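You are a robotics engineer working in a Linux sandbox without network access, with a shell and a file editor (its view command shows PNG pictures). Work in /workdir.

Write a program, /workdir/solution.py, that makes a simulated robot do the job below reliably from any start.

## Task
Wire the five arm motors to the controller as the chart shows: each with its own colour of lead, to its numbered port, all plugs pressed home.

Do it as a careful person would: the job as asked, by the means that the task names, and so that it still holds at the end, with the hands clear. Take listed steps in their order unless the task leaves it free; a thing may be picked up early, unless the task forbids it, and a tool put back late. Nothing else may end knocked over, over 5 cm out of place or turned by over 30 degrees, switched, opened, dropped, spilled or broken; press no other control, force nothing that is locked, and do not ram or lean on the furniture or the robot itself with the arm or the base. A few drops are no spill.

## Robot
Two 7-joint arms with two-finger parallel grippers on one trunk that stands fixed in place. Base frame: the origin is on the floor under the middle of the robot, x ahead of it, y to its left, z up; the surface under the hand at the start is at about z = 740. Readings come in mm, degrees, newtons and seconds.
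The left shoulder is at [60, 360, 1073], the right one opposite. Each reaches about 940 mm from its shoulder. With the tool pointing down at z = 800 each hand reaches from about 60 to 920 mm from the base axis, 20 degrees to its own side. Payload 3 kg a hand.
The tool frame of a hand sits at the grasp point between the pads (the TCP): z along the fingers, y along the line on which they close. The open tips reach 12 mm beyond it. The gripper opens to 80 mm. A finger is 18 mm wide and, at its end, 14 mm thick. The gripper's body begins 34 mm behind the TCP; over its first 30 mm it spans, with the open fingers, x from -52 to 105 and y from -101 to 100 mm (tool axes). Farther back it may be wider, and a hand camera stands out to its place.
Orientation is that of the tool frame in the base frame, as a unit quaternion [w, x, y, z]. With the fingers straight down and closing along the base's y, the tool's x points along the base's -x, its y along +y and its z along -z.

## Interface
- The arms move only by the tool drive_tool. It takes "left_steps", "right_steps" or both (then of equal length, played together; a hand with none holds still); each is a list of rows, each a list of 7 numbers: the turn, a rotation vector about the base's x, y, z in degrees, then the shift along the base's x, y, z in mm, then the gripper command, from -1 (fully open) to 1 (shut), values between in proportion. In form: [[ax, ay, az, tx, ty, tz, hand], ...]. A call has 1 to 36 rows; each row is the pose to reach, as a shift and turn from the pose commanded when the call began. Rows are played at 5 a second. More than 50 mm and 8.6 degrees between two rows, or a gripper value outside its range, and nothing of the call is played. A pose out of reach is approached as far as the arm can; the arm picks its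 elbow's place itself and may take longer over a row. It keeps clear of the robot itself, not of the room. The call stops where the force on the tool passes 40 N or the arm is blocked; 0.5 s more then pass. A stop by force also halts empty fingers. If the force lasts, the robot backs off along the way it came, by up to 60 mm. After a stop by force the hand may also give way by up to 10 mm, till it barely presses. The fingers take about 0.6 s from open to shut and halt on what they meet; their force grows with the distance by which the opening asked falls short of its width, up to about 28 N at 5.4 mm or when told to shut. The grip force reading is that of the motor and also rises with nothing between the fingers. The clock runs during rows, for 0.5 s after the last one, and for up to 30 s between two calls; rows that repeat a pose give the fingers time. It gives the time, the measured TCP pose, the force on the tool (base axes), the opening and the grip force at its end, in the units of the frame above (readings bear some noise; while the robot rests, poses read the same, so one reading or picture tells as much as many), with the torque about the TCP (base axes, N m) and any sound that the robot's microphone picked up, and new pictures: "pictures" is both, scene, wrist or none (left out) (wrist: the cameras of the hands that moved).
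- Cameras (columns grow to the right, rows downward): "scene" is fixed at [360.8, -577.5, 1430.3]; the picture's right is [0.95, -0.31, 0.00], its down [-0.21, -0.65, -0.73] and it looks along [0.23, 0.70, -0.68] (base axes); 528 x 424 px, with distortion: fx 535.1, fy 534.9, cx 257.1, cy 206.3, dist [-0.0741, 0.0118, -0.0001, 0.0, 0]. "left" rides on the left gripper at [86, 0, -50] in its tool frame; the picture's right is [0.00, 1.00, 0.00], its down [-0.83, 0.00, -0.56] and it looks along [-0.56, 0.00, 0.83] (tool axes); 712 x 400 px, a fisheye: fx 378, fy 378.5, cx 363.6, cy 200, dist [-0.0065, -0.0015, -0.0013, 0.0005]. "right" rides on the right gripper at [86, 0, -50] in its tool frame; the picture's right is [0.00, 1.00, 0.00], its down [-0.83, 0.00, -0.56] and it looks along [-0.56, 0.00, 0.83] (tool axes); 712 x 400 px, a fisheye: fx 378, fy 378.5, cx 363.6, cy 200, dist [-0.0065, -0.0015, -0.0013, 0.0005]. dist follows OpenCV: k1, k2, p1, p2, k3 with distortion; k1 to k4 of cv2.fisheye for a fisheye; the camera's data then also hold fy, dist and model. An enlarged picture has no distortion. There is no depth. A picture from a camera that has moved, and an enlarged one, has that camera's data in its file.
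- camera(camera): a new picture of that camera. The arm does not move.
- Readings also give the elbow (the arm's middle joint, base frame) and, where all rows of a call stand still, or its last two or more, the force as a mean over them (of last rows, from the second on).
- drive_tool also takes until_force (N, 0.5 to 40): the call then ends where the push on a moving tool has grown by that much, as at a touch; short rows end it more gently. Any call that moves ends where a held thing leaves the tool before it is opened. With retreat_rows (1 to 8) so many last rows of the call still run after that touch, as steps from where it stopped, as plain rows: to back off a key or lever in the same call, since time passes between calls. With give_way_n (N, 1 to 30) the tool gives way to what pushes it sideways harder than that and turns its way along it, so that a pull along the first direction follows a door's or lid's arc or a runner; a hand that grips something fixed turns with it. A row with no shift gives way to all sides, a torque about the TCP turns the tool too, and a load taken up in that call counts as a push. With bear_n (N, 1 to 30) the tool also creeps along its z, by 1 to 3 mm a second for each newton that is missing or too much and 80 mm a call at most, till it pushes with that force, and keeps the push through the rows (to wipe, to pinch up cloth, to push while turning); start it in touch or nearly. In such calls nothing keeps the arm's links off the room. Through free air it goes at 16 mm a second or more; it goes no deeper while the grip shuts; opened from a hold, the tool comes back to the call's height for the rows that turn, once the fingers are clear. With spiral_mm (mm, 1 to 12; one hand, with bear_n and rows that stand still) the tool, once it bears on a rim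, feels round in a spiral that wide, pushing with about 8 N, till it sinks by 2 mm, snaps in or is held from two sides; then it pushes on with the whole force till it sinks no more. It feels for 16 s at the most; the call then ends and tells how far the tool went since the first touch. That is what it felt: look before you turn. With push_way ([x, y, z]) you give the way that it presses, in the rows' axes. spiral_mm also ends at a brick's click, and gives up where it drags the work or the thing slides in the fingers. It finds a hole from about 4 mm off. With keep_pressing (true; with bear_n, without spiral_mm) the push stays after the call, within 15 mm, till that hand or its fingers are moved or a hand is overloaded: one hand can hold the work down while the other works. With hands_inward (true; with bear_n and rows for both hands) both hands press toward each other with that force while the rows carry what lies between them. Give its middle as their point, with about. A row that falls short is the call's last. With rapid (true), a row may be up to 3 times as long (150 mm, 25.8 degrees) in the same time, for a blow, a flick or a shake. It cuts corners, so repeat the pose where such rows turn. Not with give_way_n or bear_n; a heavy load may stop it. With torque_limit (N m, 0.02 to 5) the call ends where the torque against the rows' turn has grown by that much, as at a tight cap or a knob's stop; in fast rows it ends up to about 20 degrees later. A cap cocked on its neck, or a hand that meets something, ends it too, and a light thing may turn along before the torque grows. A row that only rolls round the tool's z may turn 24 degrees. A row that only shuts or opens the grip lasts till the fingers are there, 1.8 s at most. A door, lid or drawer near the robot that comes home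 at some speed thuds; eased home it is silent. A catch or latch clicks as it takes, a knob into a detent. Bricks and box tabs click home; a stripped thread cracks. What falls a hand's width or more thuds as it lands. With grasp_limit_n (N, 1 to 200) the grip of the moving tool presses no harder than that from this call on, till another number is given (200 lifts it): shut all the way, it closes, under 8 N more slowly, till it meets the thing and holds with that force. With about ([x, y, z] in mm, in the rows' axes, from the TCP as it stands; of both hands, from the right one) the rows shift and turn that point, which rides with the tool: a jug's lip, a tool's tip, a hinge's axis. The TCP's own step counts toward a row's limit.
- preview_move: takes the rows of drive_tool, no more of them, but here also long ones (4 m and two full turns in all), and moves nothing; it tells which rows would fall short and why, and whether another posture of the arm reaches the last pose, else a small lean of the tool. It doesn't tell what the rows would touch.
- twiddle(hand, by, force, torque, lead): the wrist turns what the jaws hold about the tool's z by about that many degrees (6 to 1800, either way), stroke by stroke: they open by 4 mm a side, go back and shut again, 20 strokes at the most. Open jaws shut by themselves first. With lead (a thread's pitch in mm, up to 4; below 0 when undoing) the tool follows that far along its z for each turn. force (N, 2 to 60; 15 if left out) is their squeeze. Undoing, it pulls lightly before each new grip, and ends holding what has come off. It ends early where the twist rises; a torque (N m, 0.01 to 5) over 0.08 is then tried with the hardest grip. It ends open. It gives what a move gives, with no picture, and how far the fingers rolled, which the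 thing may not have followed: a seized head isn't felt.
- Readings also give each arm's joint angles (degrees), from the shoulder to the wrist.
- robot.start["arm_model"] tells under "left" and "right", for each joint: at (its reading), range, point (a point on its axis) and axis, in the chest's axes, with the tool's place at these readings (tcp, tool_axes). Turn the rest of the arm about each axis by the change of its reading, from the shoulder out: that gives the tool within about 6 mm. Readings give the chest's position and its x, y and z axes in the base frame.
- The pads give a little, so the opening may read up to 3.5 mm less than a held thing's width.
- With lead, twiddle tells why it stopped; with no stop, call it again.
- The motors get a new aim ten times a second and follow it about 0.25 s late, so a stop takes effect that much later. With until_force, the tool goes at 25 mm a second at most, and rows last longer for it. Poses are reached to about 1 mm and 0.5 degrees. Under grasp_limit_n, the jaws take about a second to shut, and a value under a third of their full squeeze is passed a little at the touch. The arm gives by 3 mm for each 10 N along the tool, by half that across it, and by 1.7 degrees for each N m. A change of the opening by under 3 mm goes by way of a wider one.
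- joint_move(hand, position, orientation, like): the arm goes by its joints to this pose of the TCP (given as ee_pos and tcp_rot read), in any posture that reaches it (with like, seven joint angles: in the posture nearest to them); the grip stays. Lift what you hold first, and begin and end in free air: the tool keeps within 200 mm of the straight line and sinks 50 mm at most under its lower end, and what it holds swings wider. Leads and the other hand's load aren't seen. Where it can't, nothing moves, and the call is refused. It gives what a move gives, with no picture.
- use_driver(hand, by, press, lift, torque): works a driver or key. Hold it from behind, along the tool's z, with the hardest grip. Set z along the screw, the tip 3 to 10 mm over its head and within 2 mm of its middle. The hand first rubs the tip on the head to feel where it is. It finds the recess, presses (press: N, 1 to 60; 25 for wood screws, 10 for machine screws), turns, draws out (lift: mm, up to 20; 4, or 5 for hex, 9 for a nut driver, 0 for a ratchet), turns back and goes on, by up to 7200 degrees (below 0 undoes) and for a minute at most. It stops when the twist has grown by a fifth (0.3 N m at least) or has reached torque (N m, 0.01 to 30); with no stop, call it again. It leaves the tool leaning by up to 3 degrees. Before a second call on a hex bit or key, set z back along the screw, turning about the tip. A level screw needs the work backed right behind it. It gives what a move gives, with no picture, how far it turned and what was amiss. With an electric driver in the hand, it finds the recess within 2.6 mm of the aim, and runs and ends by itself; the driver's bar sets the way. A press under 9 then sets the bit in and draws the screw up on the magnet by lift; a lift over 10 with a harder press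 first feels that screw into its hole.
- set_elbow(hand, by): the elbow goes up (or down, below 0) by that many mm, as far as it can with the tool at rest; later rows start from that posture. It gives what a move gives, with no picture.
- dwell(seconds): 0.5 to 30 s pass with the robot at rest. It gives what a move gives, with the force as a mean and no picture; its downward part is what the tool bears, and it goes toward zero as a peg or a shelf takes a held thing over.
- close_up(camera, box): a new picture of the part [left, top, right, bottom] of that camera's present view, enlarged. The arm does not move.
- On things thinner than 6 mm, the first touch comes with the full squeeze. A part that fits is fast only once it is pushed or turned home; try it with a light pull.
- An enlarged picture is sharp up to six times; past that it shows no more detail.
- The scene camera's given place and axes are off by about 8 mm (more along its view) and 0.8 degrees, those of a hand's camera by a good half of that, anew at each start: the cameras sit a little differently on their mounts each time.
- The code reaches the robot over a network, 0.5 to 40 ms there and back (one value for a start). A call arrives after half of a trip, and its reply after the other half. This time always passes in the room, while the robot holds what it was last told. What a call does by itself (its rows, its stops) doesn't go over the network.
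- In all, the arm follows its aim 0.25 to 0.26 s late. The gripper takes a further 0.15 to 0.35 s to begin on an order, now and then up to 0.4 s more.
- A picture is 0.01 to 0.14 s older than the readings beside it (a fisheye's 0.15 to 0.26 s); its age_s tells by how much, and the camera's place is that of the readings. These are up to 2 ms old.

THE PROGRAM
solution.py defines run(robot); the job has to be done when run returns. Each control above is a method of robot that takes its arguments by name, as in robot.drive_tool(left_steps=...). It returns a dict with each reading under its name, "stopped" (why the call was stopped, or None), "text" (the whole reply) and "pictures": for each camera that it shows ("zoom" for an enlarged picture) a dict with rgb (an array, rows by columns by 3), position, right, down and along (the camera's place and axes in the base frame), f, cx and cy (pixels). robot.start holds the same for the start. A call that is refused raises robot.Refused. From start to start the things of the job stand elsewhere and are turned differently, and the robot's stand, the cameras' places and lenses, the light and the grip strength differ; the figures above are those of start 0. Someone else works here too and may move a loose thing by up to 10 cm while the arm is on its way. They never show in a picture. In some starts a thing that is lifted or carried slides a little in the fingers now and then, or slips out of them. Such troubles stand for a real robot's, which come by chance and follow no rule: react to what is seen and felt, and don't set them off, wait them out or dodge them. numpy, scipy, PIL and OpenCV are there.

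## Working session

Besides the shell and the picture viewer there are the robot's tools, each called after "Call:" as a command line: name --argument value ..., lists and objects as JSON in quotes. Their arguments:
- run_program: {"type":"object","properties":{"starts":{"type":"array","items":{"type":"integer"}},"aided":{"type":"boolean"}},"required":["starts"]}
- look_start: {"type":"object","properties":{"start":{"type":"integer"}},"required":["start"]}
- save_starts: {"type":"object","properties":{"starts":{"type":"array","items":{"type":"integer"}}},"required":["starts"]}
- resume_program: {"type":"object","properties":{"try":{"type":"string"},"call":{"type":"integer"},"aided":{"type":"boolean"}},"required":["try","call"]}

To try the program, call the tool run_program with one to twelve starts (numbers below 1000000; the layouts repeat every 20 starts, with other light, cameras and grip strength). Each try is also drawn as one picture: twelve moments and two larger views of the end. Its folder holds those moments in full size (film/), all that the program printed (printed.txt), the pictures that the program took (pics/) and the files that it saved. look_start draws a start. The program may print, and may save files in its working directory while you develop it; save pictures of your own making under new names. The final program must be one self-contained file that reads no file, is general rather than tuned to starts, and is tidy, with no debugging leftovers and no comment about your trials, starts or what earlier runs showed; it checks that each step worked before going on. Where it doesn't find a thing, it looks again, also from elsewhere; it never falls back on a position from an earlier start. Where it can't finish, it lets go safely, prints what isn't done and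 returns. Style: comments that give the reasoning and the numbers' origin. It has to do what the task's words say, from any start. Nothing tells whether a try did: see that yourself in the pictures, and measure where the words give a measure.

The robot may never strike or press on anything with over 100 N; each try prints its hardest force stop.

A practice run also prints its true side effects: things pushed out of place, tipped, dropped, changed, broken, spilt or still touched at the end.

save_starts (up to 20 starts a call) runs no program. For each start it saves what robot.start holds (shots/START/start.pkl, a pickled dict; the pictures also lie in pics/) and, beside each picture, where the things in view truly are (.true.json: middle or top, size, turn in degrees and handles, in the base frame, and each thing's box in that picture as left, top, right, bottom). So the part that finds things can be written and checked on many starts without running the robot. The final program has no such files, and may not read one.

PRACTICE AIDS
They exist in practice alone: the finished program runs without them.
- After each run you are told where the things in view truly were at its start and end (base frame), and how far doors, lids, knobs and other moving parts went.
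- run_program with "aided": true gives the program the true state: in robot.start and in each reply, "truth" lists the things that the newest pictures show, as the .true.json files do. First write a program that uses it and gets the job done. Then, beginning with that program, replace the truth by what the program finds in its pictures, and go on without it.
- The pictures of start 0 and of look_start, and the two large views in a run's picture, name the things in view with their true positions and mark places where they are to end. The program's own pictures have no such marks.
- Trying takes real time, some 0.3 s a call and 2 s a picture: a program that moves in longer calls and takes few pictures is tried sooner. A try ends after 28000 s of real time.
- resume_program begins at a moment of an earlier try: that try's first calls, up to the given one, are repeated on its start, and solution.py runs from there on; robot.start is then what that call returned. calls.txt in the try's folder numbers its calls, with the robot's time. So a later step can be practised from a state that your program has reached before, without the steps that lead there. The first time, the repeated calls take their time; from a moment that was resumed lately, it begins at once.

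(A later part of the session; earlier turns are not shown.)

```bash
cd /workdir && grep -v '^ #' runs/021_start21/log.txt | cut -c1-200 | tr -s ' ' | sed -n '3,60p' | grep -v STEP; echo ......;  cut -c1-200 runs/021_start21/log.txt | tr -s ' ' | sed -n '/STEP #10[0-9].*white/,/REGROUP #123/p' | cut -c1-150
```

```text
 lying #15 0.2s [] | true [(658.0, -202.0, 746.0, -28.0), (697.0, -222.0, 746.0, -28.0)]
 lying #16 0.6s [(1.39, 659, -202, 62), (1.39, 698, -222, 63)] | true [(658.0, -202.0, 746.0, -28.0), (697.0, -222.0, 746.0, -28.0)]
 lying #18 0.4s [(1.43, 658, -204, 62), (1.43, 696, -224, 61)] | true [(658.0, -202.0, 746.0, -28.0), (697.0, -222.0, 746.0, -28.0)]
 hang #24 0.76 guess [451.4 0. 998. ] c [480.8 -16.6 976.7] yaw 21 tilt 9 | true [478.0, -13.0, 977.0] yaw 25 tilt 9
 hang #26 0.61 guess [450.2 0.6 997.9] c [ 442.6 1.9 1001.7] yaw 3 tilt 9 | true [443.0, 9.0, 996.0] yaw 3 tilt 7
 hang #28 0.76 guess [ 442.6 1.9 1001.7] c [441.5 7. 998.5] yaw 2 tilt 7 | true [441.0, 10.0, 996.0] yaw 3 tilt 7
 hang #30 0.73 guess [441.5 7. 998.5] c [441.3 6. 998.8] yaw 3 tilt 7 | true [441.0, 10.0, 996.0] yaw 3 tilt 7
 held #35 0.78 moved [ 3.2 0.7 -5.4] [ 0.1 -0.3 0.3] c [ 452.2 -0.7 1046.4] yaw -0 tilt 34 | true [452.0, -2.0, 1046.0] yaw 0 tilt 38
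 hang #42 0.80 guess [ 440. -90. 1198.] c [ 460.4 -86.4 1188.3] yaw 46 tilt 15 | true [459.0, -84.0, 1189.0] yaw 51 tilt 17
 hang #44 0.72 guess [ 438.2 -89.1 1197.7] c [ 441.4 -89. 1196.6] yaw 17 tilt 16 | true [441.0, -88.0, 1197.0] yaw 20 tilt 18
 hang #46 0.75 guess [ 441.4 -89. 1196.6] c [ 442.3 -89.2 1196.4] yaw 18 tilt 14 | true [441.0, -88.0, 1197.0] yaw 20 tilt 18
 held #49 0.69 moved [-1.2 0.7 0.1] [ 0.2 -8. 0.2] c [ 442.9 -88.6 1197.1] yaw 18 tilt 21 | true [442.0, -88.0, 1197.0] yaw 18 tilt 18
 held #50 0.51 moved [-2.1 -0.3 2.6] [ 0.1 -3.4 -0.1] c [ 449.3 -34.7 1389.3] yaw -32 tilt 23 | true [448.0, -37.0, 1391.0] yaw -32 tilt 26
 held #52 0.75 moved [-0.1 0.1 -0.5] [ 0.2 -1.5 -0.2] c [689.6 -73.4 821.3] yaw 90 tilt 2 | true [688.0, -73.0, 823.0] yaw -90 tilt 3
 NOTE #54 ['heard: snap']
 held #58 0.75 moved [ 0.6 -0.8 -0.6] [-0.3 6.5 0.1] c [581.5 50.4 828.7] yaw -90 tilt 7 | true [581.0, 51.0, 829.0] yaw -90 tilt 4
 NOTE #60 ['heard: snap', "stopped in row 13 (left hand): the force on the tool changed by as much as was asked; the commanded pose now lies on the row's line, as far along as the tool got"]
 lying #66 0.6s [(1.27, 483, 191, -121), (1.11, 520, 168, -121)] | true [(483.0, 189.0, 746.0, -31.0), (521.0, 167.0, 746.0, -31.0)]
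 lying #67 0.2s [] | true [(483.0, 189.0, 746.0, -31.0), (521.0, 167.0, 746.0, -31.0)]
 lying #69 0.6s [(1.28, 484, 190, -119), (1.28, 484, 190, -119), (1.31, 521, 167, -121)] | true [(483.0, 189.0, 746.0, -31.0), (521.0, 167.0, 746.0, -31.0)]
 hang #74 0.77 guess [451.4 -0. 998. ] c [458.2 4.3 982.3] yaw -28 tilt 15 | true [459.0, 5.0, 983.0] yaw -30 tilt 10
 hang #76 0.81 guess [449.9 1.4 997.7] c [455.8 15.8 999.8] yaw -3 tilt 10 | true [456.0, 13.0, 999.0] yaw -3 tilt 10
 hang #78 0.84 guess [455.8 15.8 999.8] c [ 454.5 14.3 1000. ] yaw -2 tilt 10 | true [454.0, 13.0, 999.0] yaw -2 tilt 10
 held #83 0.82 moved [ 1.1 -0.1 -0.7] [-0.1 0.5 -0.1] c [ 451.4 8.2 1044.7] yaw -0 tilt 35 | true [451.0, 8.0, 1045.0] yaw 0 tilt 35
 hang #90 0.80 guess [ 440. 90. 1198.] c [ 458.3 84.4 1197.3] yaw -61 tilt 19 | true [457.0, 83.0, 1197.0] yaw -61 tilt 20
 hang #92 0.71 guess [ 438.3 88. 1197.6] c [ 444.5 89. 1196.3] yaw -15 tilt 20 | true [444.0, 87.0, 1196.0] yaw -14 tilt 21
 hang #94 0.72 guess [ 444.5 89. 1196.3] c [ 444.7 89.2 1195.9] yaw -14 tilt 20 | true [444.0, 87.0, 1196.0] yaw -14 tilt 21
 held #98 0.74 moved [-0.7 -0.2 -1.9] [-0.2 -6. 0. ] c [ 444.4 87. 1197. ] yaw -14 tilt 26 | true [444.0, 87.0, 1197.0] yaw -14 tilt 21
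 held #99 0.57 moved [-1.6 0.4 1.2] [0. 2.2 0. ] c [ 459. 42.5 1381.5] yaw 47 tilt 17 | true [457.0, 44.0, 1382.0] yaw 47 tilt 20
 held #101 0.78 moved [-0.2 -0.4 -0.2] [-0. -0.3 -0.2] c [690.1 113.5 819.7] yaw -90 tilt 0 | true [688.0, 113.0, 821.0] yaw -90 tilt 2
 NOTE #103 ['heard: snap']
 held #107 0.65 moved [ 1.7 0.3 -0.6] [ 0.2 5. -0.3] c [579.7 -9.5 826.1] yaw -90 tilt 5 | true [580.0, -10.0, 827.0] yaw -90 tilt 5
 NOTE #110 ['heard: snap']
 lying #116 1.2s [(0.99, 729, 219, -98), (1.06, 772, 212, -98)] | true [(729.0, 219.0, 746.0, -9.0), (772.0, 212.0, 746.0, -9.0)]
 lying #117 2.5s [(0.8, 460, 86, -65)] | true [(729.0, 219.0, 746.0, -9.0), (772.0, 212.0, 746.0, -9.0)]
 lying #119 0.8s [(1.17, 729, 220, -98), (1.15, 729, 220, -98), (1.19, 773, 213, -99)] | true [(729.0, 219.0, 746.0, -9.0), (772.0, 212.0, 746.0, -9.0)]
 NOTE #123 ['stopped in row 8 (left hand): the held thing left the tool; the commanded pose is now the measured one']
REGROUP #123 t230.9 white setbacks 1 afresh False {'left': 'any', 'right': None} ['4', '1', 'ELBOW', 'SHOULDER']
 lying #129 3.6s [(1.21, 723, 221, -101), (1.2, 772, 212, -99)] | true [(723.0, 221.0, 746.0, -11.0), (772.0, 212.0, 746.0, -9.0)]
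 lying #130 2.2s [(0.82, 628, 104, -95)] | true [(723.0, 221.0, 746.0, -11.0), (772.0, 212.0, 746.0, -9.0)]
 lying #132 1.8s [(1.23, 773, 212, -99), (1.12, 724, 221, -100), (1.23, 773, 212, -99)] | true [(723.0, 221.0, 746.0, -11.0), (772.0, 212.0, 746.0, -9.0)]
 hang #137 0.77 guess [451.4 -0. 998. ] c [451.2 10.2 983.9] yaw 46 tilt 6 | true [449.0, 7.0, 984.0] yaw 48 tilt 5
......
```

```bash
cd /workdir && cut -c1-220 runs/021_start21/log.txt | tr -s ' ' | sed -n '/ #16[0-9] t/,/REGROUP #217/p' | sed 's/ q\[[^]]*\]//g'
```

```text
 #162 t319.8 n35 l [689.6, -9.9, 836.3] F[0.3, -0.3, 0.2] w16.0 r [535.3, -75.0, 867.8] F[-0.1, -0.2, -0.3] w16.3
 held #163 0.44 moved [-1.5 0. 1.3] [0.2 1.2 0. ] c [691.4 -9.8 819.5] yaw 90 tilt 1 | true [690.0, -10.0, 820.0] yaw 89 tilt 1
 #164 t321.6 n5 l [690.7, -10.6, 823.0] F[-0.1, 0.4, 0.4] w16.0
 #165 t324.8 n13 {'until_force': 17} l [689.9, -10.5, 814.4] F[-0.6, 1.0, 0.5] w16.0
 NOTE #165 ['heard: snap', "stopped in row 13 (left hand): the force on the tool changed by as much as was asked; the commanded pose now lies on the row's line, as far along as the tool got"]
 #166 t325.5 n1 l [689.9, -10.5, 814.4] F[-0.3, 0.2, 0.1] w16.0
 #167 t326.6 n1 l [689.9, -10.6, 814.4] F[1.0, -0.1, 0.6] w30.2
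STEP #167 t326.6 white {'left': None, 'right': 'slant'} ['3', '4', '1', 'ELBOW', 'SHOULDER'] 21:51:00
 #168 t333.0 n29 l [603.5, 290.3, 1079.1] F[-1.0, 0.0, -0.8] w30.2 r [582.4, -133.9, 840.9] F[-0.4, -0.3, -0.2] w16.3
 held #169 0.77 moved [-0.3 0.2 1.1] [ 0.1 6.6 -0. ] c [ 582.9 -134. 827.1] yaw 90 tilt 6 | true [582.0, -134.0, 828.0] yaw -90 tilt 2
 #170 t334.6 n6 r [579.1, -133.3, 828.7] F[0.7, 0.2, 0.3] w16.3
 #171 t335.4 n1 r [579.0, -132.7, 827.7] F[-0.6, -0.3, 0.3] w16.3
 #172 t336.1 n1 r [578.8, -133.5, 827.4] F[0.0, 0.2, 0.3] w16.3
 #173 t336.9 n1 r [578.6, -133.5, 826.5] F[-1.0, 0.7, -0.2] w16.3
 #174 t337.6 n1 r [579.6, -132.7, 826.1] F[-0.3, -0.2, -0.6] w16.3
 #175 t338.3 n1 r [579.6, -132.6, 826.1] F[0.0, -0.9, -0.4] w16.3
 #176 t339.1 n1 r [579.7, -132.7, 824.8] F[0.2, 0.4, 1.1] w16.3
 #177 t340.6 n14 {'until_force': 17} r [578.4, -133.1, 822.3] F[0.0, -0.3, 0.0] w16.3
 #178 t350.5 n2 {'bear_n': 18, 'spiral_mm': 5, 'push_way': [0, 0, -1]} r [579.0, -133.4, 816.0] F[2.2, -2.7, 3.3] w16.3
 NOTE #178 ['the right tool went since the first touch: [-0.1, -0.1, -1.6]']
 #179 t352.3 n6 r [578.4, -132.9, 830.9] F[0.9, -0.1, -0.6] w16.3
 held #180 0.80 moved [-0.2 -0. -0.3] [ 0. -0.6 0. ] c [ 580.2 -133.2 817.5] yaw 89 tilt 1 | true [579.0, -133.0, 818.0] yaw -90 tilt 4
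 #181 t353.6 n5 r [579.3, -132.9, 826.6] F[-0.9, 0.8, 0.1] w16.3
 #182 t354.5 n1 r [579.9, -133.5, 824.1] F[0.6, 0.2, 1.1] w16.3
 #183 t355.2 n1 r [579.9, -133.6, 824.1] F[0.7, 1.1, 0.7] w16.3
 #184 t356.0 n1 r [579.8, -133.6, 823.2] F[-0.4, 0.0, -0.2] w16.3
 #185 t356.7 n1 r [579.4, -134.1, 824.0] F[-0.2, 0.8, -0.4] w16.3
 #186 t357.4 n1 r [579.0, -132.9, 821.8] F[0.8, 0.4, 0.0] w16.3
 #187 t358.3 n1 r [578.8, -134.1, 824.2] F[0.0, 0.5, 0.5] w16.3
 #188 t359.6 n14 {'until_force': 17} r [579.6, -134.0, 820.6] F[0.1, 0.2, 0.4] w16.3
 #189 t368.8 n2 {'bear_n': 18, 'spiral_mm': 5, 'push_way': [0, 0, -1]} r [579.3, -133.7, 816.1] F[-1.4, -1.3, 6.6] w16.3
 NOTE #189 ['the right tool went since the first touch: [-0.1, -0.1, -1.0]']
 #190 t370.5 n6 r [579.6, -134.6, 829.2] F[-0.4, -0.2, -1.3] w16.3
REGROUP #190 t370.5 white setbacks 2 afresh False {'left': None, 'right': 'any'} ['3', '4', '1', 'ELBOW', 'SHOULDER']
 #191 t371.7 n1 l [603.4, 290.3, 1079.1] F[0.3, 0.5, -0.4] w33.9
 #192 t373.9 n8 l [602.2, 288.8, 1079.3] F[0.6, -0.2, -0.2] w33.9
 #193 t375.0 n1 r [579.6, -134.6, 829.2] F[-0.4, -0.6, -0.8] w33.6
 #194 t380.8 n24 r [601.5, -310.5, 1078.5] F[0.9, 0.5, -0.1] w33.6
STEP #194 t380.8 white {'left': None, 'right': None} ['3', '4', '1', 'ELBOW', 'SHOULDER'] 21:52:42
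 #195 t386.1 n24 l [689.8, -9.9, 835.2] F[-1.4, -1.1, 0.5] w33.9 r [601.5, -309.6, 1078.6] F[-0.5, 0.4, 0.6] w33.6
 #196 t388.3 n8 {'until_force': 7} l [690.1, -10.3, 812.9] F[-0.6, 0.8, 1.0] w33.9
 #197 t389.4 n1 l [690.1, -10.2, 812.9] F[0.7, 0.8, -0.2] w16.4
 #198 t392.5 n13 l [690.7, -10.4, 838.7] F[-0.9, -0.5, 0.2] w16.4
 NOTE #198 ['heard: pop']
STEP #198 t392.5 white {'left': 'rear', 'right': None} ['4', '1', 'ELBOW', 'SHOULDER'] 21:53:00
 #199 t400.3 n36 l [420.2, 49.9, 1397.3] F[-0.5, -0.4, -0.5] w16.4 r [414.5, -11.0, 1237.8] F[-0.7, -0.2, 0.0] w53.3
 #200 t401.2 n2 l [420.1, 49.9, 1397.3] F[-0.2, -1.0, -0.2] w16.4 r [414.5, -11.0, 1237.8] F[0.5, -0.1, 0.5] w53.3
 hang #201 0.75 guess [ 440. 90. 1198.] c [ 417.9 92.7 1214.5] yaw -39 tilt 42 | true [419.0, 94.0, 1215.0] yaw -39 tilt 43
REGROUP #201 t401.2 white setbacks 3 afresh True {'left': 'rear', 'right': None} ['4', '1', 'ELBOW', 'SHOULDER']
 #202 t404.4 n1 r [414.5, -11.0, 1237.8] F[0.1, 0.3, 0.0] w33.6
 #203 t408.7 n19 r [601.8, -309.8, 1078.6] F[0.9, -0.2, 0.2] w33.6
 #204 t414.5 n26 l [431.5, 131.2, 790.4] F[-0.6, -0.7, -0.2] w16.4
 #205 t415.6 n1 l [431.5, 131.1, 790.4] F[-0.4, 0.0, 0.5] w44.4
 #206 t417.9 n9 l [431.3, 129.3, 990.2] F[-0.5, 0.1, -0.2] w44.4
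STEP #206 t417.9 white {'left': None, 'right': None} ['4', '1', 'ELBOW', 'SHOULDER'] 21:53:58
 #207 t420.5 n10 l [641.0, 159.6, 1078.9] F[0.6, -0.1, 0.3] w50.6 r [640.8, -178.8, 1079.9] F[0.2, -0.5, -0.3] w49.6
 #208 t424.9 n0 {'hand': 'right', 'position': [640.8, -178.8, 1079.9], 'orientation': [0.0, 0.707, -0.707, 0.001], 'like': [38.20000000000002, 0, 0, 101.1, -47.0, 81.2, -43.2]}
 lying #209 4.0s [(0.9, 559, -65, -95), (1.01, 414, 87, -20), (1.03, 411, 213, 100), (0.82, 547, 140, 96)] | true [(415.0, 86.0, 747.0, 69.0), (412.0, 213.0, 749.0, 3.0)]
 lying #210 4.9s [(0.85, 415, 86, -20)] | true [(415.0, 86.0, 747.0, 69.0), (412.0, 213.0, 749.0, 3.0)]
 #211 t439.8 n14 l [411.8, 209.8, 844.5] F[0.4, -0.2, -0.6] w32.4 r [601.1, -308.0, 1079.1] F[0.1, -0.8, -0.6] w49.6
 lying #212 1.0s [(1.02, 413, 212, 92), (1.03, 413, 212, 92)] | true [(415.0, 86.0, 747.0, 69.0), (412.0, 213.0, 749.0, 3.0)]
 #213 t442.8 n7 l [413.6, 213.6, 772.1] F[0.1, 0.4, 0.0] w32.4
 #214 t444.8 n7 {'until_force': 7} l [412.5, 209.1, 757.1] F[0.1, 0.3, 0.2] w32.4
 #215 t445.9 n1 l [412.3, 208.9, 756.1] F[-0.1, -0.4, -0.7] w16.5
STEP #215 t445.9 white {'left': 'any', 'right': None} ['4', '1', 'ELBOW', 'SHOULDER'] 21:54:40
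 #216 t452.4 n30 l [451.8, 44.9, 1223.7] F[-0.1, -0.1, -0.1] w16.5 r [452.0, -105.0, 1037.3] F[0.0, 0.3, -0.3] w53.3
 hang #217 0.71 guess [451.4 -0. 998. ] c [ 455.5 -11.2 1003.3] yaw -45 tilt 48 | true [455.0, -12.0, 1003.0] yaw -41 tilt 49
REGROUP #217 t452.4 white setbacks 4 afresh False {'left': 'any', 'right': None} ['4', '1', 'ELBOW', 'SHOULDER']
```

View /workdir/runs/021_start21/film.png

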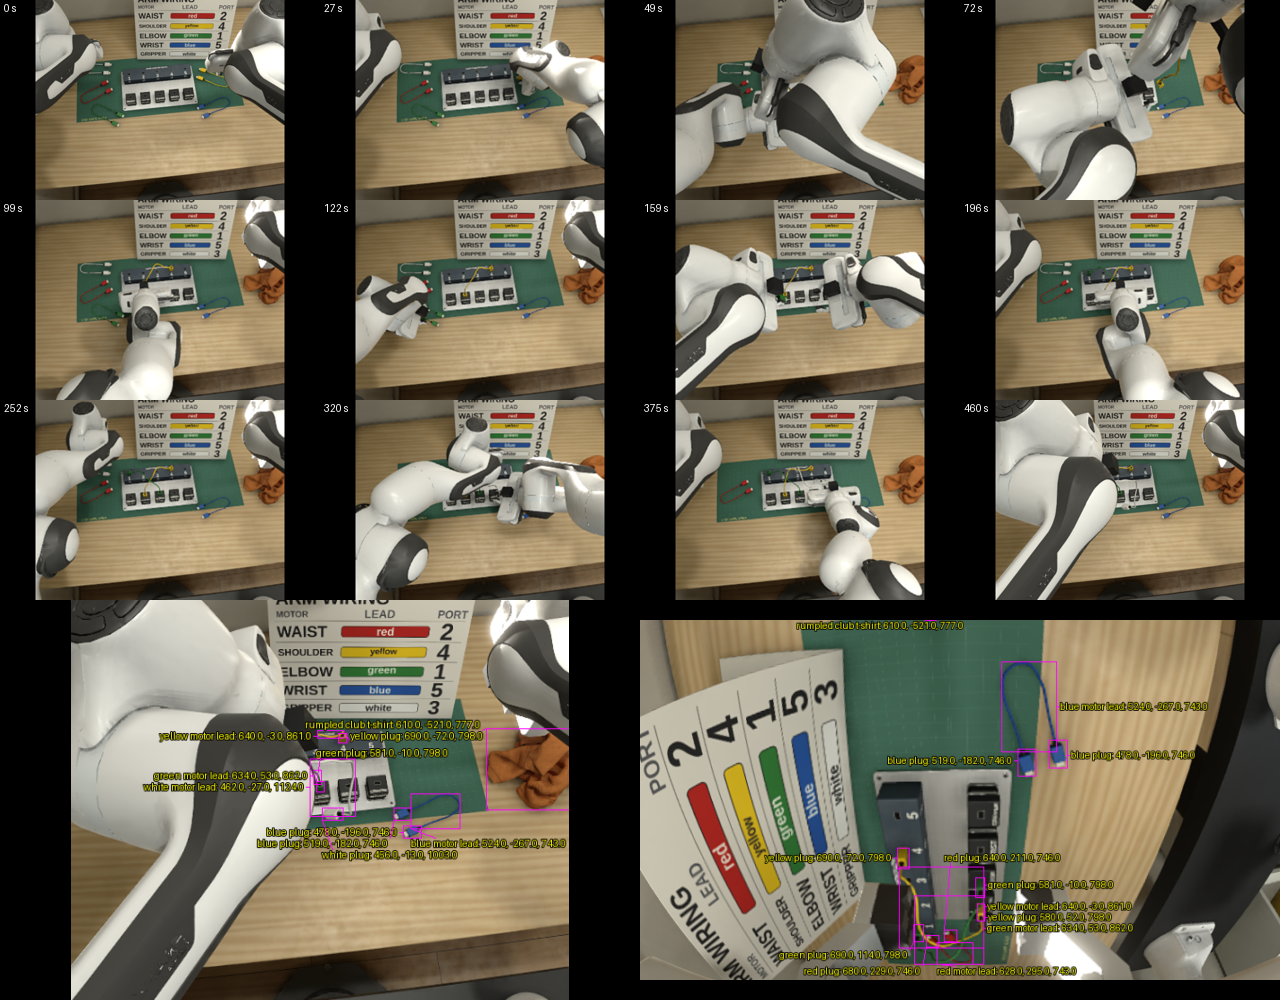

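```bash
cd /workdir && wc -l src/*.py && cat src/a_base.py src/b_plugs.py
```

```text
  368 src/a_base.py
  181 src/b_plugs.py
  154 src/c_arms.py
  456 src/d_job.py
 1159 total
"""Wire five arm motors to their controller, as the chart on the table shows.

A lead lies flat, but its plugs go into the sockets from above, so both plugs need a new grip.
For each lead the arm that will reach its port is the "port hand", the other the "motor hand":

1. The port hand lifts the lead by one plug, so that the other plug hangs nose down.
2. The motor hand takes the hanging plug from the side and offers its rear to the port hand,
   which lets the first plug go and grips this one from behind.
3. The motor hand takes the plug that now hangs, slanting, so that it can set it from the front.
4. The port hand presses its plug into the port, then the motor hand its plug into the motor.

The next step always follows from what the hands are felt to hold, so a slip only sets the
sequence back. Lengths are in mm, angles in degrees. Sizes of things were measured in pictures.
"""
import itertools

import cv2
import numpy as np
from scipy.optimize import least_squares, linear_sum_assignment
from scipy.signal import fftconvolve
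from scipy.spatial.transform import Rotation

HANDS = ('left', 'right')
SIDE = {'left': 1, 'right': -1}
OTHER = {'left': 'right', 'right': 'left'}
UP = np.array([0.0, 0.0, 1.0])
COLOURS = ('red', 'yellow', 'green', 'blue', 'white')
MOTORS = ('WAIST', 'SHOULDER', 'ELBOW', 'WRIST', 'GRIPPER')
PORTS = ('1', '2', '3', '4', '5')

# Board frame: origin in the rim of the middle motor's socket, x toward the controller, z up.
# Motors and ports both count from the left, 62 apart; the rims are 50 above the table.
SOCKETS = {name: np.array([x, 62.0 * (2 - row), 0.0])
           for x, names in ((0, MOTORS), (109, PORTS)) for row, name in enumerate(names)}
BOARD_HEIGHT = 50
TABLE_Z = 740

# Plug frame: origin in the body's front face, z along the nose, y across the 17 mm width.
BODY, NOSE = 24.0, 7.7


class Trouble(Exception):
    """A step did not work; the job goes on from whatever the hands still hold."""


# ---------------------------------------------------------------------------------- geometry

def unit(v):
    return v / (np.linalg.norm(v, axis=-1, keepdims=True) + 1e-12)


def turn(vector):
    return Rotation.from_rotvec(vector, degrees=True).as_matrix()


def rotvec(R):
    return Rotation.from_matrix(R).as_rotvec(degrees=True)


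def heading(angle):
    return np.array([np.cos(np.radians(angle)), np.sin(np.radians(angle)), 0.0])


def azimuth(v):
    return np.degrees(np.arctan2(v[1], v[0]))


def wrap(angle, period=360):
    return (angle + period / 2) % period - period / 2


def aim(angle, pitch):
    """Tool axes for fingers that point toward an azimuth and down by pitch, the camera below."""
    ahead, t = heading(angle), np.radians(pitch)
    x, z = -UP * np.cos(t) - ahead * np.sin(t), ahead * np.cos(t) - UP * np.sin(t)
    return np.column_stack([x, np.cross(z, x), z])


def inward(hand):
    return -90 * SIDE[hand]


def grid(*axes):
    return np.stack(np.meshgrid(*axes, indexing='ij'), -1).astype(float)


class Pose:
    """A frame's origin p and axes R; calling it carries points out of that frame."""

    def __init__(self, p, R=np.eye(3)):
        self.p, self.R = np.array(p, float), R

    def __call__(self, points):
        return self.p + np.asarray(points) @ self.R.T

    def __matmul__(self, other):
        return Pose(self(other.p), self.R @ other.R)

    def __add__(self, shift):
        return Pose(self.p + shift, self.R)

    def inverse(self):
        return Pose(-self.p @ self.R, self.R.T)

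    def back(self, distance):
        return self + -distance * self.R[:, 2]


def depth_in(points, low, high):
    """How far points lie inside a box; below zero outside it."""
    return np.minimum(points - low, np.subtract(high, points)).min(-1)


# ---------------------------------------------------------------------------------- pictures

class View:
    """A picture with its camera. seat: the mount's error (shift, turn) in the camera's axes."""

    def __init__(self, picture, seat=np.zeros(6)):
        self.picture, self.rgb = picture, picture['rgb']
        axes = np.array([picture[k] for k in ('right', 'down', 'along')], float).T
        self.position = picture['position'] + axes @ seat[:3]
        self.axes = axes @ turn(seat[3:])
        self.focal = np.array([picture['f'], picture.get('fy', picture['f'])])
        self.centre = np.array([picture['cx'], picture['cy']])

    def project(self, points):
        X = (points - self.position) @ self.axes
        r = np.hypot(X[..., 0], X[..., 1]) + 1e-9
        k = self.picture.get('dist', (0, 0))
        if self.picture.get('model') == 'fisheye':
            t = np.arctan2(r, X[..., 2])
            spread = t * np.polyval([k[3], k[2], k[1], k[0], 1], t * t)
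        else:
            t = r / np.maximum(X[..., 2], 1e-3)
            spread = t * np.polyval([k[1], k[0], 1], np.minimum(t * t, 1))
        return self.centre + self.focal * X[..., :2] * (spread / r)[..., None]

    def ray(self, pixel):
        """The line of sight through a pixel of an enlarged (undistorted) picture."""
        return self.axes @ unit(np.r_[(pixel - self.centre) / self.focal, 1.0])

    def scale(self, point):
        """Pixels for each mm at that point."""
        return self.focal[0] / np.linalg.norm(point - self.position)

    def sample(self, image, points):
        """The image's values where the points appear; NaN outside it."""
        uv = self.project(points).astype(np.float32)
        values = cv2.remap(image.astype(np.float32, copy=False), uv.reshape(-1, *uv.shape[-2:]),
                           None, cv2.INTER_LINEAR, borderValue=(np.nan,) * 4)
        return values.reshape(uv.shape[:-1] + image.shape[2:])


def tint(rgb, colour):
    """How much each pixel has a lead's colour, 0 to 1. Ratios keep shade from mattering."""
    r, g, b = np.moveaxis(rgb.astype(np.float32), -1, 0)
    total = r + g + b + 30
    # The second number is the excess that the lead's plastic shows. The other terms keep out
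    # orange, bare wood and the mat's bluish green. White is what has no other colour.
    excess, full = {'red': (r - np.maximum(g, b) - 2 * np.abs(g - b), 0.3),
                    'yellow': (np.minimum(r, g) - b - 0.5 * np.abs(r - g) - 0.06 * total, 0.2),
                    'green': (g - np.maximum(r, b) - 0.7 * np.maximum(b - r, 0), 0.17),
                    'blue': (b - np.maximum(r, g) - 0.03 * total, 0.16),
                    'white': (total, 4)}[colour]
    return np.clip(excess / total / full, 0, 1)


def correlate(image, pattern):
    return fftconvolve(image, pattern[::-1, ::-1].conj(), 'valid').real


def blobs(mask, least_width):
    """Areas and centres (column, row) of the mask's parts that are at least that many px wide."""
    disc = cv2.getStructuringElement(cv2.MORPH_ELLIPSE, (int(least_width) | 1,) * 2)
    solid = cv2.morphologyEx(mask.astype(np.uint8), cv2.MORPH_OPEN, disc)
    _, _, stats, centres = cv2.connectedComponentsWithStats(solid)
    return zip(stats[1:, cv2.CC_STAT_AREA], centres[1:])


# --------------------------------------------------------------------------- board and chart

MOTOR_ROW = ([-24, -145, -50], [18, 145, 0])
CONTROLLER = ([79, -148, -50], [133, 148, 0])


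def search(points, rate, middle, span, steps):
    """The best rated upright pose for a pattern of points, and its rating.

    middle and span are x, y and yaw, steps the first grid's; finer grids follow round the best.
    """
    best, span, steps = (np.array(v, float) for v in (middle, span, steps))
    for _ in range(3):
        tried = best + grid(*map(np.arange, -span, span + 1e-6, steps)).reshape(-1, 3)
        turned = points @ turn(tried[:, 2:] * UP).transpose(0, 2, 1)
        score = np.nan_to_num(rate(turned + (tried * [1, 1, 0])[:, None]), nan=-1)
        best, span, steps = tried[score.argmax()], 2 * steps, steps / 3
    return Pose(best * [1, 1, 0], turn(best[2] * UP)), score.max()


def find_board(views):
    """The board's pose to about 15 mm: two rows whose tops are dark in every view."""
    rows = 62 * np.arange(-2, 3)
    # Pairs of points inside and outside an edge, off the print: both rears and both ends.
    edges = [(grid([7], rows), grid([28], rows)), (grid([118], rows), grid([146], rows))]
    edges += [(grid([-4, 6, 104, 113, 122], [134 * end]), grid([-4, 6, 104, 113, 122], [160 * end]))
              for end in (-1, 1)]
    points = np.c_[np.concatenate([side.reshape(5, 2) for edge in edges for side in edge]),
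                   np.full(40, TABLE_Z + BOARD_HEIGHT)]
    images = []
    for view in views:
        _, g, b = np.moveaxis(view.rgb + 10.0, -1, 0)
        light = np.log(np.clip(g, 55, 120)) + 2 * np.clip(1 - b / g, 0.05, 0.25)  # the mat counts as light
        images.append(cv2.GaussianBlur(light, (0, 0), 4))

    def rate(world):
        light = np.fmax.reduce([view.sample(image, world) for view, image in zip(views, images)])
        contrast = np.diff(light.reshape(-1, 4, 2, 5), axis=2)[:, :, 0]
        return contrast.mean((1, 2)) - 0.5 * contrast.std((1, 2))

    place, score = search(points, rate, [600, 0, 0], [204, 300, 30], [12, 12, 6])
    if score < 0.2:
        raise Trouble('the board is not in sight')
    return place + (TABLE_Z + BOARD_HEIGHT) * UP


def find_socket(view, place, radius, sizes=(1,)):
    """The middle of a socket's bright rim (9.1 x 14.3, 0.85 wide) near a pose, or None."""
    pitch = 0.25
    n = int(radius / pitch)
    plane = grid(np.arange(-26 - n, 27 + n), np.arange(-37 - n, 38 + n), [0])[:, :, 0] * pitch
    flat = view.sample(view.rgb[..., 0], place(plane))
    if np.isnan(flat).mean() > 0.6:
        return None
    flat, scores = np.nan_to_num(flat).astype(float), []
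    for size in sizes:
        outside = (np.abs(plane[n:-n, n:-n, :2]) / size - [4.55, 7.15]).max(-1)
        band = 1.0 * ((outside > -1) & (outside < 1.5))
        rim = np.clip(1.4 - np.abs(outside + 0.425) / 0.5, 0, 1)
        rim = band * (rim - np.average(rim, weights=band))
        spread = correlate(flat ** 2 + 1, band) - correlate(flat, band) ** 2 / band.sum()
        scores.append(correlate(flat, rim) / np.sqrt(spread * (rim ** 2).sum()))
    score = max(scores, key=np.max)
    i, j = np.unravel_index(score.argmax(), score.shape)
    if score[i, j] < 0.65 or not (0 < i < 2 * n and 0 < j < 2 * n):
        return None
    peak = [(c - a) / (2 * (2 * b - a - c) + 1e-9)
            for a, b, c in (score[i - 1:i + 2, j], score[i, j - 1:j + 2])]
    return place([(i + peak[0] - n) * pitch, (j + peak[1] - n) * pitch, 0])


def calibrate(board, pictures):
    """The board's exact pose and both cameras' seats, from (hand, picture) pairs of the board.

    A seat error turns with the hand and the board does not, which tells the two apart.
    """
    def unpack(x):
        return (Pose(board.p + x[:3], turn(x[3] * UP) @ board.R),
                {'left': x[4:10], 'right': x[10:16]}, x[16:].reshape(-1, 3))

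    def misses(x):
        place, seats, wobble = unpack(x)
        views = [View(picture, seats[hand]) for hand, picture in pictures]
        seen = [(view.project(place(rims[:, :3]) + shift) - rims[:, 3:]).ravel() / view.scale(place.p) / 0.12
                for view, shift, rims in zip(views, wobble, sightings)]
        # Rims are found to about 0.12, each picture's pose is off by about 0.4, and the table's
        # height is given.
        return np.concatenate(seen + [wobble.ravel() / 0.4, [x[2] / 0.4],
                                      x[4:16] / np.tile([8, 8, 8, 0.6, 0.6, 0.6], 2)])

    x = np.zeros(16 + 3 * len(pictures))
    # At first a camera may sit 12 mm too high or low, which changes a rim's size by 6 %.
    for radius, sizes in ((26, (0.95, 1, 1.05)), (4, (1,))):
        place, seats, _ = unpack(x)
        sightings = []
        for hand, picture in pictures:
            view = View(picture, seats[hand])
            rims = [(socket, find_socket(view, place @ Pose(socket), radius, sizes))
                    for socket in SOCKETS.values()]
            sightings.append(np.reshape([[*socket, *view.project(rim)] for socket, rim in rims
                                         if rim is not None], (-1, 5)))
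        if min(sum(len(rims) for (owner, _), rims in zip(pictures, sightings) if owner == hand)
               for hand in HANDS) < 8:
            raise Trouble('too few sockets are seen')
        for loss in ('soft_l1', 'cauchy'):
            x = least_squares(misses, x, loss=loss, f_scale=2, max_nfev=25).x
    return unpack(x)[:2]


# The chart is an A3 sheet that leans back by 28. Chart frame: origin under the middle of the
# sheet, x to the rear, y to the reader's left. ROWS are measured up the sheet.
SLOPE = np.array([np.sin(np.radians(28)), 0, np.cos(np.radians(28))])
ROWS = 209 - 44.5 * np.arange(5)


def on_sheet(right, up):
    across, along = np.meshgrid(right, up)
    return along[..., None] * SLOPE - across[..., None] * np.array([0, 1, 0])


def find_chart(views, board):
    """The chart's pose, by its column of colour bars and of digits on even paper."""
    ink = on_sheet([-50, -30, -10, 80, 100, 121, 165], ROWS).reshape(-1, 3)
    paper = np.concatenate([on_sheet([-203, -64, 137, 195], ROWS).reshape(-1, 3),
                            on_sheet([-45, 35, 115], ROWS - 18).reshape(-1, 3),
                            on_sheet([-45, 115], ROWS + 18).reshape(-1, 3)])
    images = [cv2.GaussianBlur(np.log(view.rgb.min(-1) + 15.0), (0, 0), 1.5) for view in views]

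    def rate(world):
        light = np.array([view.sample(image, world) for view, image in zip(views, images)])
        dark, even = np.split(np.nan_to_num(light, nan=4.0), [len(ink)], -1)
        return (even.mean(-1) - dark.mean(-1) - 0.5 * even.std(-1)).mean(0)

    table = (board.p[2] - BOARD_HEIGHT) * UP
    place, score = search(np.concatenate([ink, paper]) + table, rate,
                          [*board([270, 0, 0])[:2], 0], [140, 276, 30], [10, 12, 6])
    if score < 0.3:
        raise Trouble('the chart is not in sight')
    return place + table


def glyphs(ink, shape):
    """The ink's bounding box at a standard size, ready to be correlated."""
    rows, columns = np.flatnonzero(ink.sum(1) > 1), np.flatnonzero(ink.sum(0) > 1)
    if min(len(rows), len(columns)) < 3:
        return np.zeros(shape[0] * shape[1])
    box = ink[rows[0]:rows[-1] + 1, columns[0]:columns[-1] + 1].astype(np.float32)
    box = cv2.GaussianBlur(cv2.resize(box, shape, interpolation=cv2.INTER_AREA), (0, 0), 1.2)
    return unit(box.ravel() - box.mean())


def likeness(cell, words, shape):
    """How well the print in a cell of the chart matches each of the words."""
    grey = np.nan_to_num(cell.mean(-1))
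    seen = glyphs(grey < np.percentile(grey, [5, 90]).mean(), shape)
    # The chart's letters have no serifs, but its 1 has a foot.
    drawn = [cv2.putText(np.zeros((80, 400), np.uint8), word, (10, 62),
                         cv2.FONT_HERSHEY_COMPLEX if word == '1' else cv2.FONT_HERSHEY_SIMPLEX,
                         2, 1, 7) for word in words]
    return [seen @ glyphs(ink, shape) for ink in drawn]


def read_chart(views, chart):
    """[(motor, colour, port)]. Each value is used once, which settles doubtful ones."""
    scores = np.zeros((3, 5, 5))
    for view, (row, up) in itertools.product(views, enumerate(ROWS)):
        def cell(left, right, half):
            sheet = on_sheet(np.arange(left, right, 0.5), up - np.arange(-half, half, 0.5))
            return view.sample(view.rgb, chart(sheet))
        bar = np.nan_to_num(cell(85, 120, 6))
        scores[0, row] += likeness(cell(-202, -63, 16), MOTORS, (80, 14))
        scores[1, row] += [tint(bar, colour).mean() for colour in COLOURS]
        scores[2, row] += likeness(cell(142, 190, 19), PORTS, (14, 20))
    picks = [linear_sum_assignment(score, maximize=True)[1] for score in scores]
    # Swapping any two rows' values must make the reading clearly worse.
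    for score, pick in zip(scores / len(views), picks):
        chosen = score[:, pick]
        loss = chosen.diagonal() + chosen.diagonal()[:, None] - chosen - chosen.T
        if loss[~np.eye(5, dtype=bool)].min() < 0.1:
            raise Trouble('the chart cannot be read')
    return [(MOTORS[m], COLOURS[c], PORTS[p]) for m, c, p in zip(*picks)]


def chart_depth(points, chart):
    """How far points lie inside the chart's stand (420 wide, 193 deep, 265 high)."""
    local = chart.inverse()(points)
    behind = local[..., 0] * SLOPE[2] - local[..., 2] * SLOPE[0]
    return np.minimum(behind, depth_in(local, [0, -210, -50], [193, 210, 265]))


# ------------------------------------------------------------------------------------- plugs

# Body, nose and the cable's black boot as rounded boxes: middle, half sizes, radius of the edges.
PARTS = (([0, 0, -BODY / 2], [6.35, 8.65, BODY / 2 + 0.15], 2.2),
         ([0, 0, NOSE / 2 - 2], [3.3, 5.6, NOSE / 2 + 2.1], 1.0),
         ([0, 0, -BODY - 3.5], [3.15, 3.15, 6.5], 3.15))
MIDDLE = [0, 0, -BODY / 2]


def plug_edges():
    """Places along all edges: the rounding's axis, its direction, both faces, radius, part."""
    rows = []
    for part, (middle, half, radius) in enumerate(PARTS):
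        for a, b, c in ((0, 1, 2), (1, 2, 0), (2, 0, 1)):
            length = half[a] - radius - 0.5
            for sb, sc, t in itertools.product((-1, 1), (-1, 1), np.linspace(-1, 1, int(half[a]))):
                along, one, two = np.eye(3)[[a, b, c]] * [[1], [sb], [sc]]
                core = middle + along * t * length + one * (half[b] - radius) + two * (half[c] - radius)
                if length > 0 and (part != 1 or core[2] > 0.5):
                    rows.append((core, along, one, two, radius, part))
    return [np.array(column) for column in zip(*rows)]


EDGES = plug_edges()


def plug_outline(eyes):
    """Edge points, their normals across the line of sight and their weights, for each eye."""
    core, along, one, two, radius, part = EDGES
    sight = core - eyes[:, None]
    faces = ((sight * one).sum(-1) < 0).astype(int) + ((sight * two).sum(-1) < 0)
    normal = unit(np.cross(along, sight))
    normal *= np.sign((normal * (one + two)).sum(-1) + 1e-9)[..., None]
    points = core + radius[:, None] * np.where((faces == 1)[..., None], normal, unit(one + two))
    # An edge with one face in view is an outline; with two it is a crease, which shows less.
    weight = ((faces == 1) + 0.3 * (faces == 2) * (part < 2)) * np.linalg.norm(
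        np.cross(along, unit(sight)), axis=-1)
    for k, (middle, half, _) in enumerate(PARTS):
        ends = [(np.add(middle, np.multiply(half, end)) - points) / (eyes[:, None] - points + 1e-9)
                for end in (-1, 1)]
        weight *= (part == k) | (np.minimum(*ends).max(-1).clip(0) > np.maximum(*ends).min(-1))
    return points, normal, weight


def fit_plug(view, colour, seeds, slack, shows=None):
    """(score, pose) of the plug whose edges match the picture best; the score is their share.

    Each seed is drawn to ever nearer edges. slack: how far it is expected to be off, along and
    about the plug's axes. shows: tells which points are not covered by fingers or a socket.
    """
    p0, R0 = np.array([seed.p for seed in seeds]), np.array([seed.R for seed in seeds])
    p, R = p0, R0
    image = np.dstack([1.8 * np.log(view.rgb + np.float32(100)), 0.7 * tint(view.rgb, colour)])
    stiff = np.diag(1 / np.r_[slack[:3], np.radians(slack[3:])] ** 2)
    steps = np.linspace(-1, 1, 14)
    between = (steps[1:] + steps[:-1]) / 2
    for reach, rounds, kept in ((4.5, 2, 40), (3, 2, 20), (2, 2, 10), (1.4, 2, 6), (1, 2, 6), (0.7, 3, 1)):
        reach = max(reach, 3.5 / view.scale(p[0]))  # an edge is some 3 px wide
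        blurred = cv2.GaussianBlur(image, (0, 0), max(0.5, 0.08 * reach * view.scale(p[0])))
        for _ in range(rounds):
            points, normal, weight = plug_outline(np.einsum('sji,sj->si', R, view.position - p))
            world, across = p[:, None] + points @ R.transpose(0, 2, 1), normal @ R.transpose(0, 2, 1)
            weight *= np.isfinite(view.sample(blurred, world)[..., 0])
            if shows:
                weight *= shows(world)
            profile = view.sample(blurred, world[:, :, None] + across[:, :, None] * reach * steps[:, None])
            jump = np.nan_to_num(np.linalg.norm(np.diff(profile, axis=2), axis=-1))
            faint = 0.02 + 4 * np.percentile(jump, 25)  # less than this is shading or grain
            jump = np.maximum(jump - np.median(jump, axis=-1, keepdims=True), 0)
            best = (np.sqrt(jump) * np.exp(-between ** 2)).argmax(-1).clip(1, len(between) - 2)
            a, b, c = (np.take_along_axis(jump, best[..., None] + k, -1)[..., 0] for k in (-1, 0, 1))
            offset = reach * (between[best] + (steps[1] - steps[0]) * (c - a) / (a + b + c + 1e-6))
            clear = weight * (1 - 1 / (1 + ((a + b + c) / faint) ** 2))
            J = np.concatenate([normal, np.cross(points, normal)], -1)
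            drift = np.c_[np.einsum('sji,sj->si', R, p - p0), np.radians(rotvec(R0.transpose(0, 2, 1) @ R))]
            miss = offset
            for width in (0.6, 0.3, 0.2):
                trust = clear / (1 + (miss / (width * reach)) ** 2) ** 2 / (0.7 * reach) ** 2
                JW = J.transpose(0, 2, 1) * trust[:, None]
                move = np.linalg.solve(JW @ J + stiff,
                                       JW @ offset[..., None] - stiff @ drift[..., None])[..., 0]
                miss = offset - np.einsum('ski,si->sk', J, move)
            p, R = p + np.einsum('sij,sj->si', R, move[:, :3]), R @ turn(np.degrees(move[:, 3:]))
        score = (clear * np.exp(-(miss / (0.3 * reach)) ** 2)).sum(1) / (weight.sum(1) + 1)
        p, R, p0, R0 = (array[np.argsort(-score)[:kept]] for array in (p, R, p0, R0))
    return score.max(), Pose(p[0], R[0])


def hanging_plug(view, colour, guess):
    """(score, pose) of a plug that hangs somewhere in the view, about as the guess does.

    White plugs hardly differ from a wall, but their edges are sharp. So outlines of many
    attitudes and sizes are slid over the directions of the picture's edges, to seed the fit.
    """
    middle = guess(MIDDLE)
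    shrink = 0.8 / view.scale(middle)  # to 1.25 mm a pixel
    image = cv2.GaussianBlur(np.log(view.rgb + np.float32(20)), (0, 0), 1.2)
    # As a squared complex number a gradient keeps its direction and loses its sign.
    field = ((cv2.Scharr(image, -1, 1, 0) + 1j * cv2.Scharr(image, -1, 0, 1)) ** 2).sum(2)
    field /= abs(field) + 12 * np.median(abs(field)) + 0.01
    field = cv2.resize(np.dstack([field.real, field.imag]), None, None, shrink, shrink, cv2.INTER_AREA)
    field = np.pad(cv2.GaussianBlur(field, (0, 0), 0.9) @ np.complex64([1, 1j]), 20)
    field /= abs(field) + 0.15  # or the cable, which is all edge, would outshine the plug
    sight = middle - view.position
    level = unit(np.cross(sight, UP))
    seeds = []
    for far, yaw, sway, nod in itertools.product((0.78, 0.88, 1, 1.13, 1.27), (0, 45, 90, 135),
                                                 range(-36, 37, 12), (-18, 0, 18)):
        R = turn(sway * np.cross(level, UP) + nod * level) @ turn(yaw * UP) @ guess.R
        pose = Pose(view.position + far * sight, R).back(-BODY / 2)
        points, normal, weight = (part[0] for part in plug_outline(pose.inverse()([view.position])))
        at = view.project(pose(points))
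        pattern = np.zeros((51, 51), np.complex64)
        column, row = np.rint((at - view.project(middle)) * shrink + 25).astype(int).clip(0, 50).T
        np.add.at(pattern, (row, column), (unit(view.project(pose(points + 0.1 * normal)) - at) @ [1, 1j]) ** 2 * weight)
        _, match, _, place = cv2.minMaxLoc(correlate(field, pattern))
        ray = view.ray(np.add(place, 25.5 - 20) / shrink)
        swing = turn(np.degrees(np.cross(unit(sight), ray)))
        seeds.append((match / np.sqrt(weight.sum()), Pose(view.position + far * np.linalg.norm(sight) * ray, swing @ R)))
    seeds = [seed.back(-BODY / 2) for _, seed in sorted(seeds, key=lambda seed: -seed[0])[:80]]
    first = fit_plug(view, colour, seeds, [12, 12, 12, 15, 15, 25])
    # A plug turned the other way has much the same outline, so all turns get a second chance.
    seeds = [first[1] @ Pose([0, 0, 0], turn(yaw * UP)) + far * (first[1].p - view.position)
             for yaw in range(0, 180, 15) for far in (-0.05, 0, 0.05)]
    return max(first, fit_plug(view, colour, seeds, [12, 12, 12, 15, 15, 15]), key=lambda fit: fit[0])


def held_plug(view, colour, tool, last):
    """(score, pose) of a plug between the pads; it can only have slid or turned in their plane."""
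    def shows(points):
        inside = tool.inverse()(points)  # the pads dent and hide the outline
        return (depth_in(inside, [-11, -99, -99], [11, 99, 13]) < 0) | (abs(inside[..., 1]) < 7)

    seeds = [tool @ Pose(last.p + [x, 0, z]) @ Pose([0, 0, 0], last.R) @ Pose(MIDDLE, turn([0, tilt, 0]))
             @ Pose(np.negative(MIDDLE))
             for x in (-4, 0, 4) for z in (-4, 0, 4) for tilt in (-15, 0, 15)]
    return fit_plug(view, colour, seeds, [6, 1, 6, 2, 15, 2], shows)


def body_colour(view, plug):
    """The mean colour of a plug's body."""
    return view.sample(view.rgb, plug(grid([-2, 2], [-3, 0, 3], [-16, -12, -8]))).mean((0, 1, 2))


def is_colour(rgb, colour):
    return max(COLOURS, key=lambda other: tint(rgb, other)) == colour


def lying_plugs(view, colour, surface):
    """[(score, pose)] of that colour's plugs whose middles lie on a 1 mm grid of points.

    Laid on that surface, a body's blob is centred whatever the viewpoint. White is brighter than
    mat and wood in its weakest channel, at a level that depends on the exposure.
    """
    flat, levels = ((view.sample(view.rgb.min(-1), surface), (55, 72, 94, 122, 158, 205)) if colour == 'white'
                    else (view.sample(tint(view.rgb, colour), surface), (0.3, 0.55)))
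    middles, found = [np.divide(flat.shape, 2)], []  # the grid is laid round the likeliest place
    for level in levels:
        for area, (j, i) in blobs(flat > level, 9):
            if 200 < area < 1300 and all(np.hypot(i - k, j - m) > 4 for k, m in middles):
                middles.append((i, j))
    for middle in (surface[int(i), int(j)] for i, j in middles if np.isfinite(flat[int(i), int(j)])):
        seeds = [Pose(middle, aim(angle, 0)).back(back - BODY / 2)
                 for angle in range(0, 360, 20) for back in (-2, 3, 8)]
        score, plug = fit_plug(view, colour, seeds, [0.5, 8, 8, 20, 2, 2])
        body = body_colour(view, plug @ Pose([-3, 0, 0]))
        boot = view.sample(view.rgb, plug(grid([-2], [-1.5, 0, 1.5], [-27, -29, -31]))).max(-1).min()
        # With colour and black boot, plugs score over 0.85 and patches of mat or wood about 0.55.
        score += 0.3 * tint(body, colour) + 0.25 * min(np.log((body.max() + 10) / (boot + 10)), 1.5)
        if score > 0.8 and is_colour(body, colour):
            found.append((score, plug))
    return found


def is_home(view, colour, home):
    """Whether that colour's plug sits in a socket; one that is not latched stands 6 proud."""
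    score, plug = fit_plug(view, colour, [home.back(proud) for proud in (0, 3.5, 7)], [1, 1, 4, 2, 2, 2],
                           lambda points: points[..., 2] > home.p[2] + 0.5)
    return score > 0.3 and plug.p[2] < home.p[2] + 3 and is_colour(body_colour(view, plug), colour)
```

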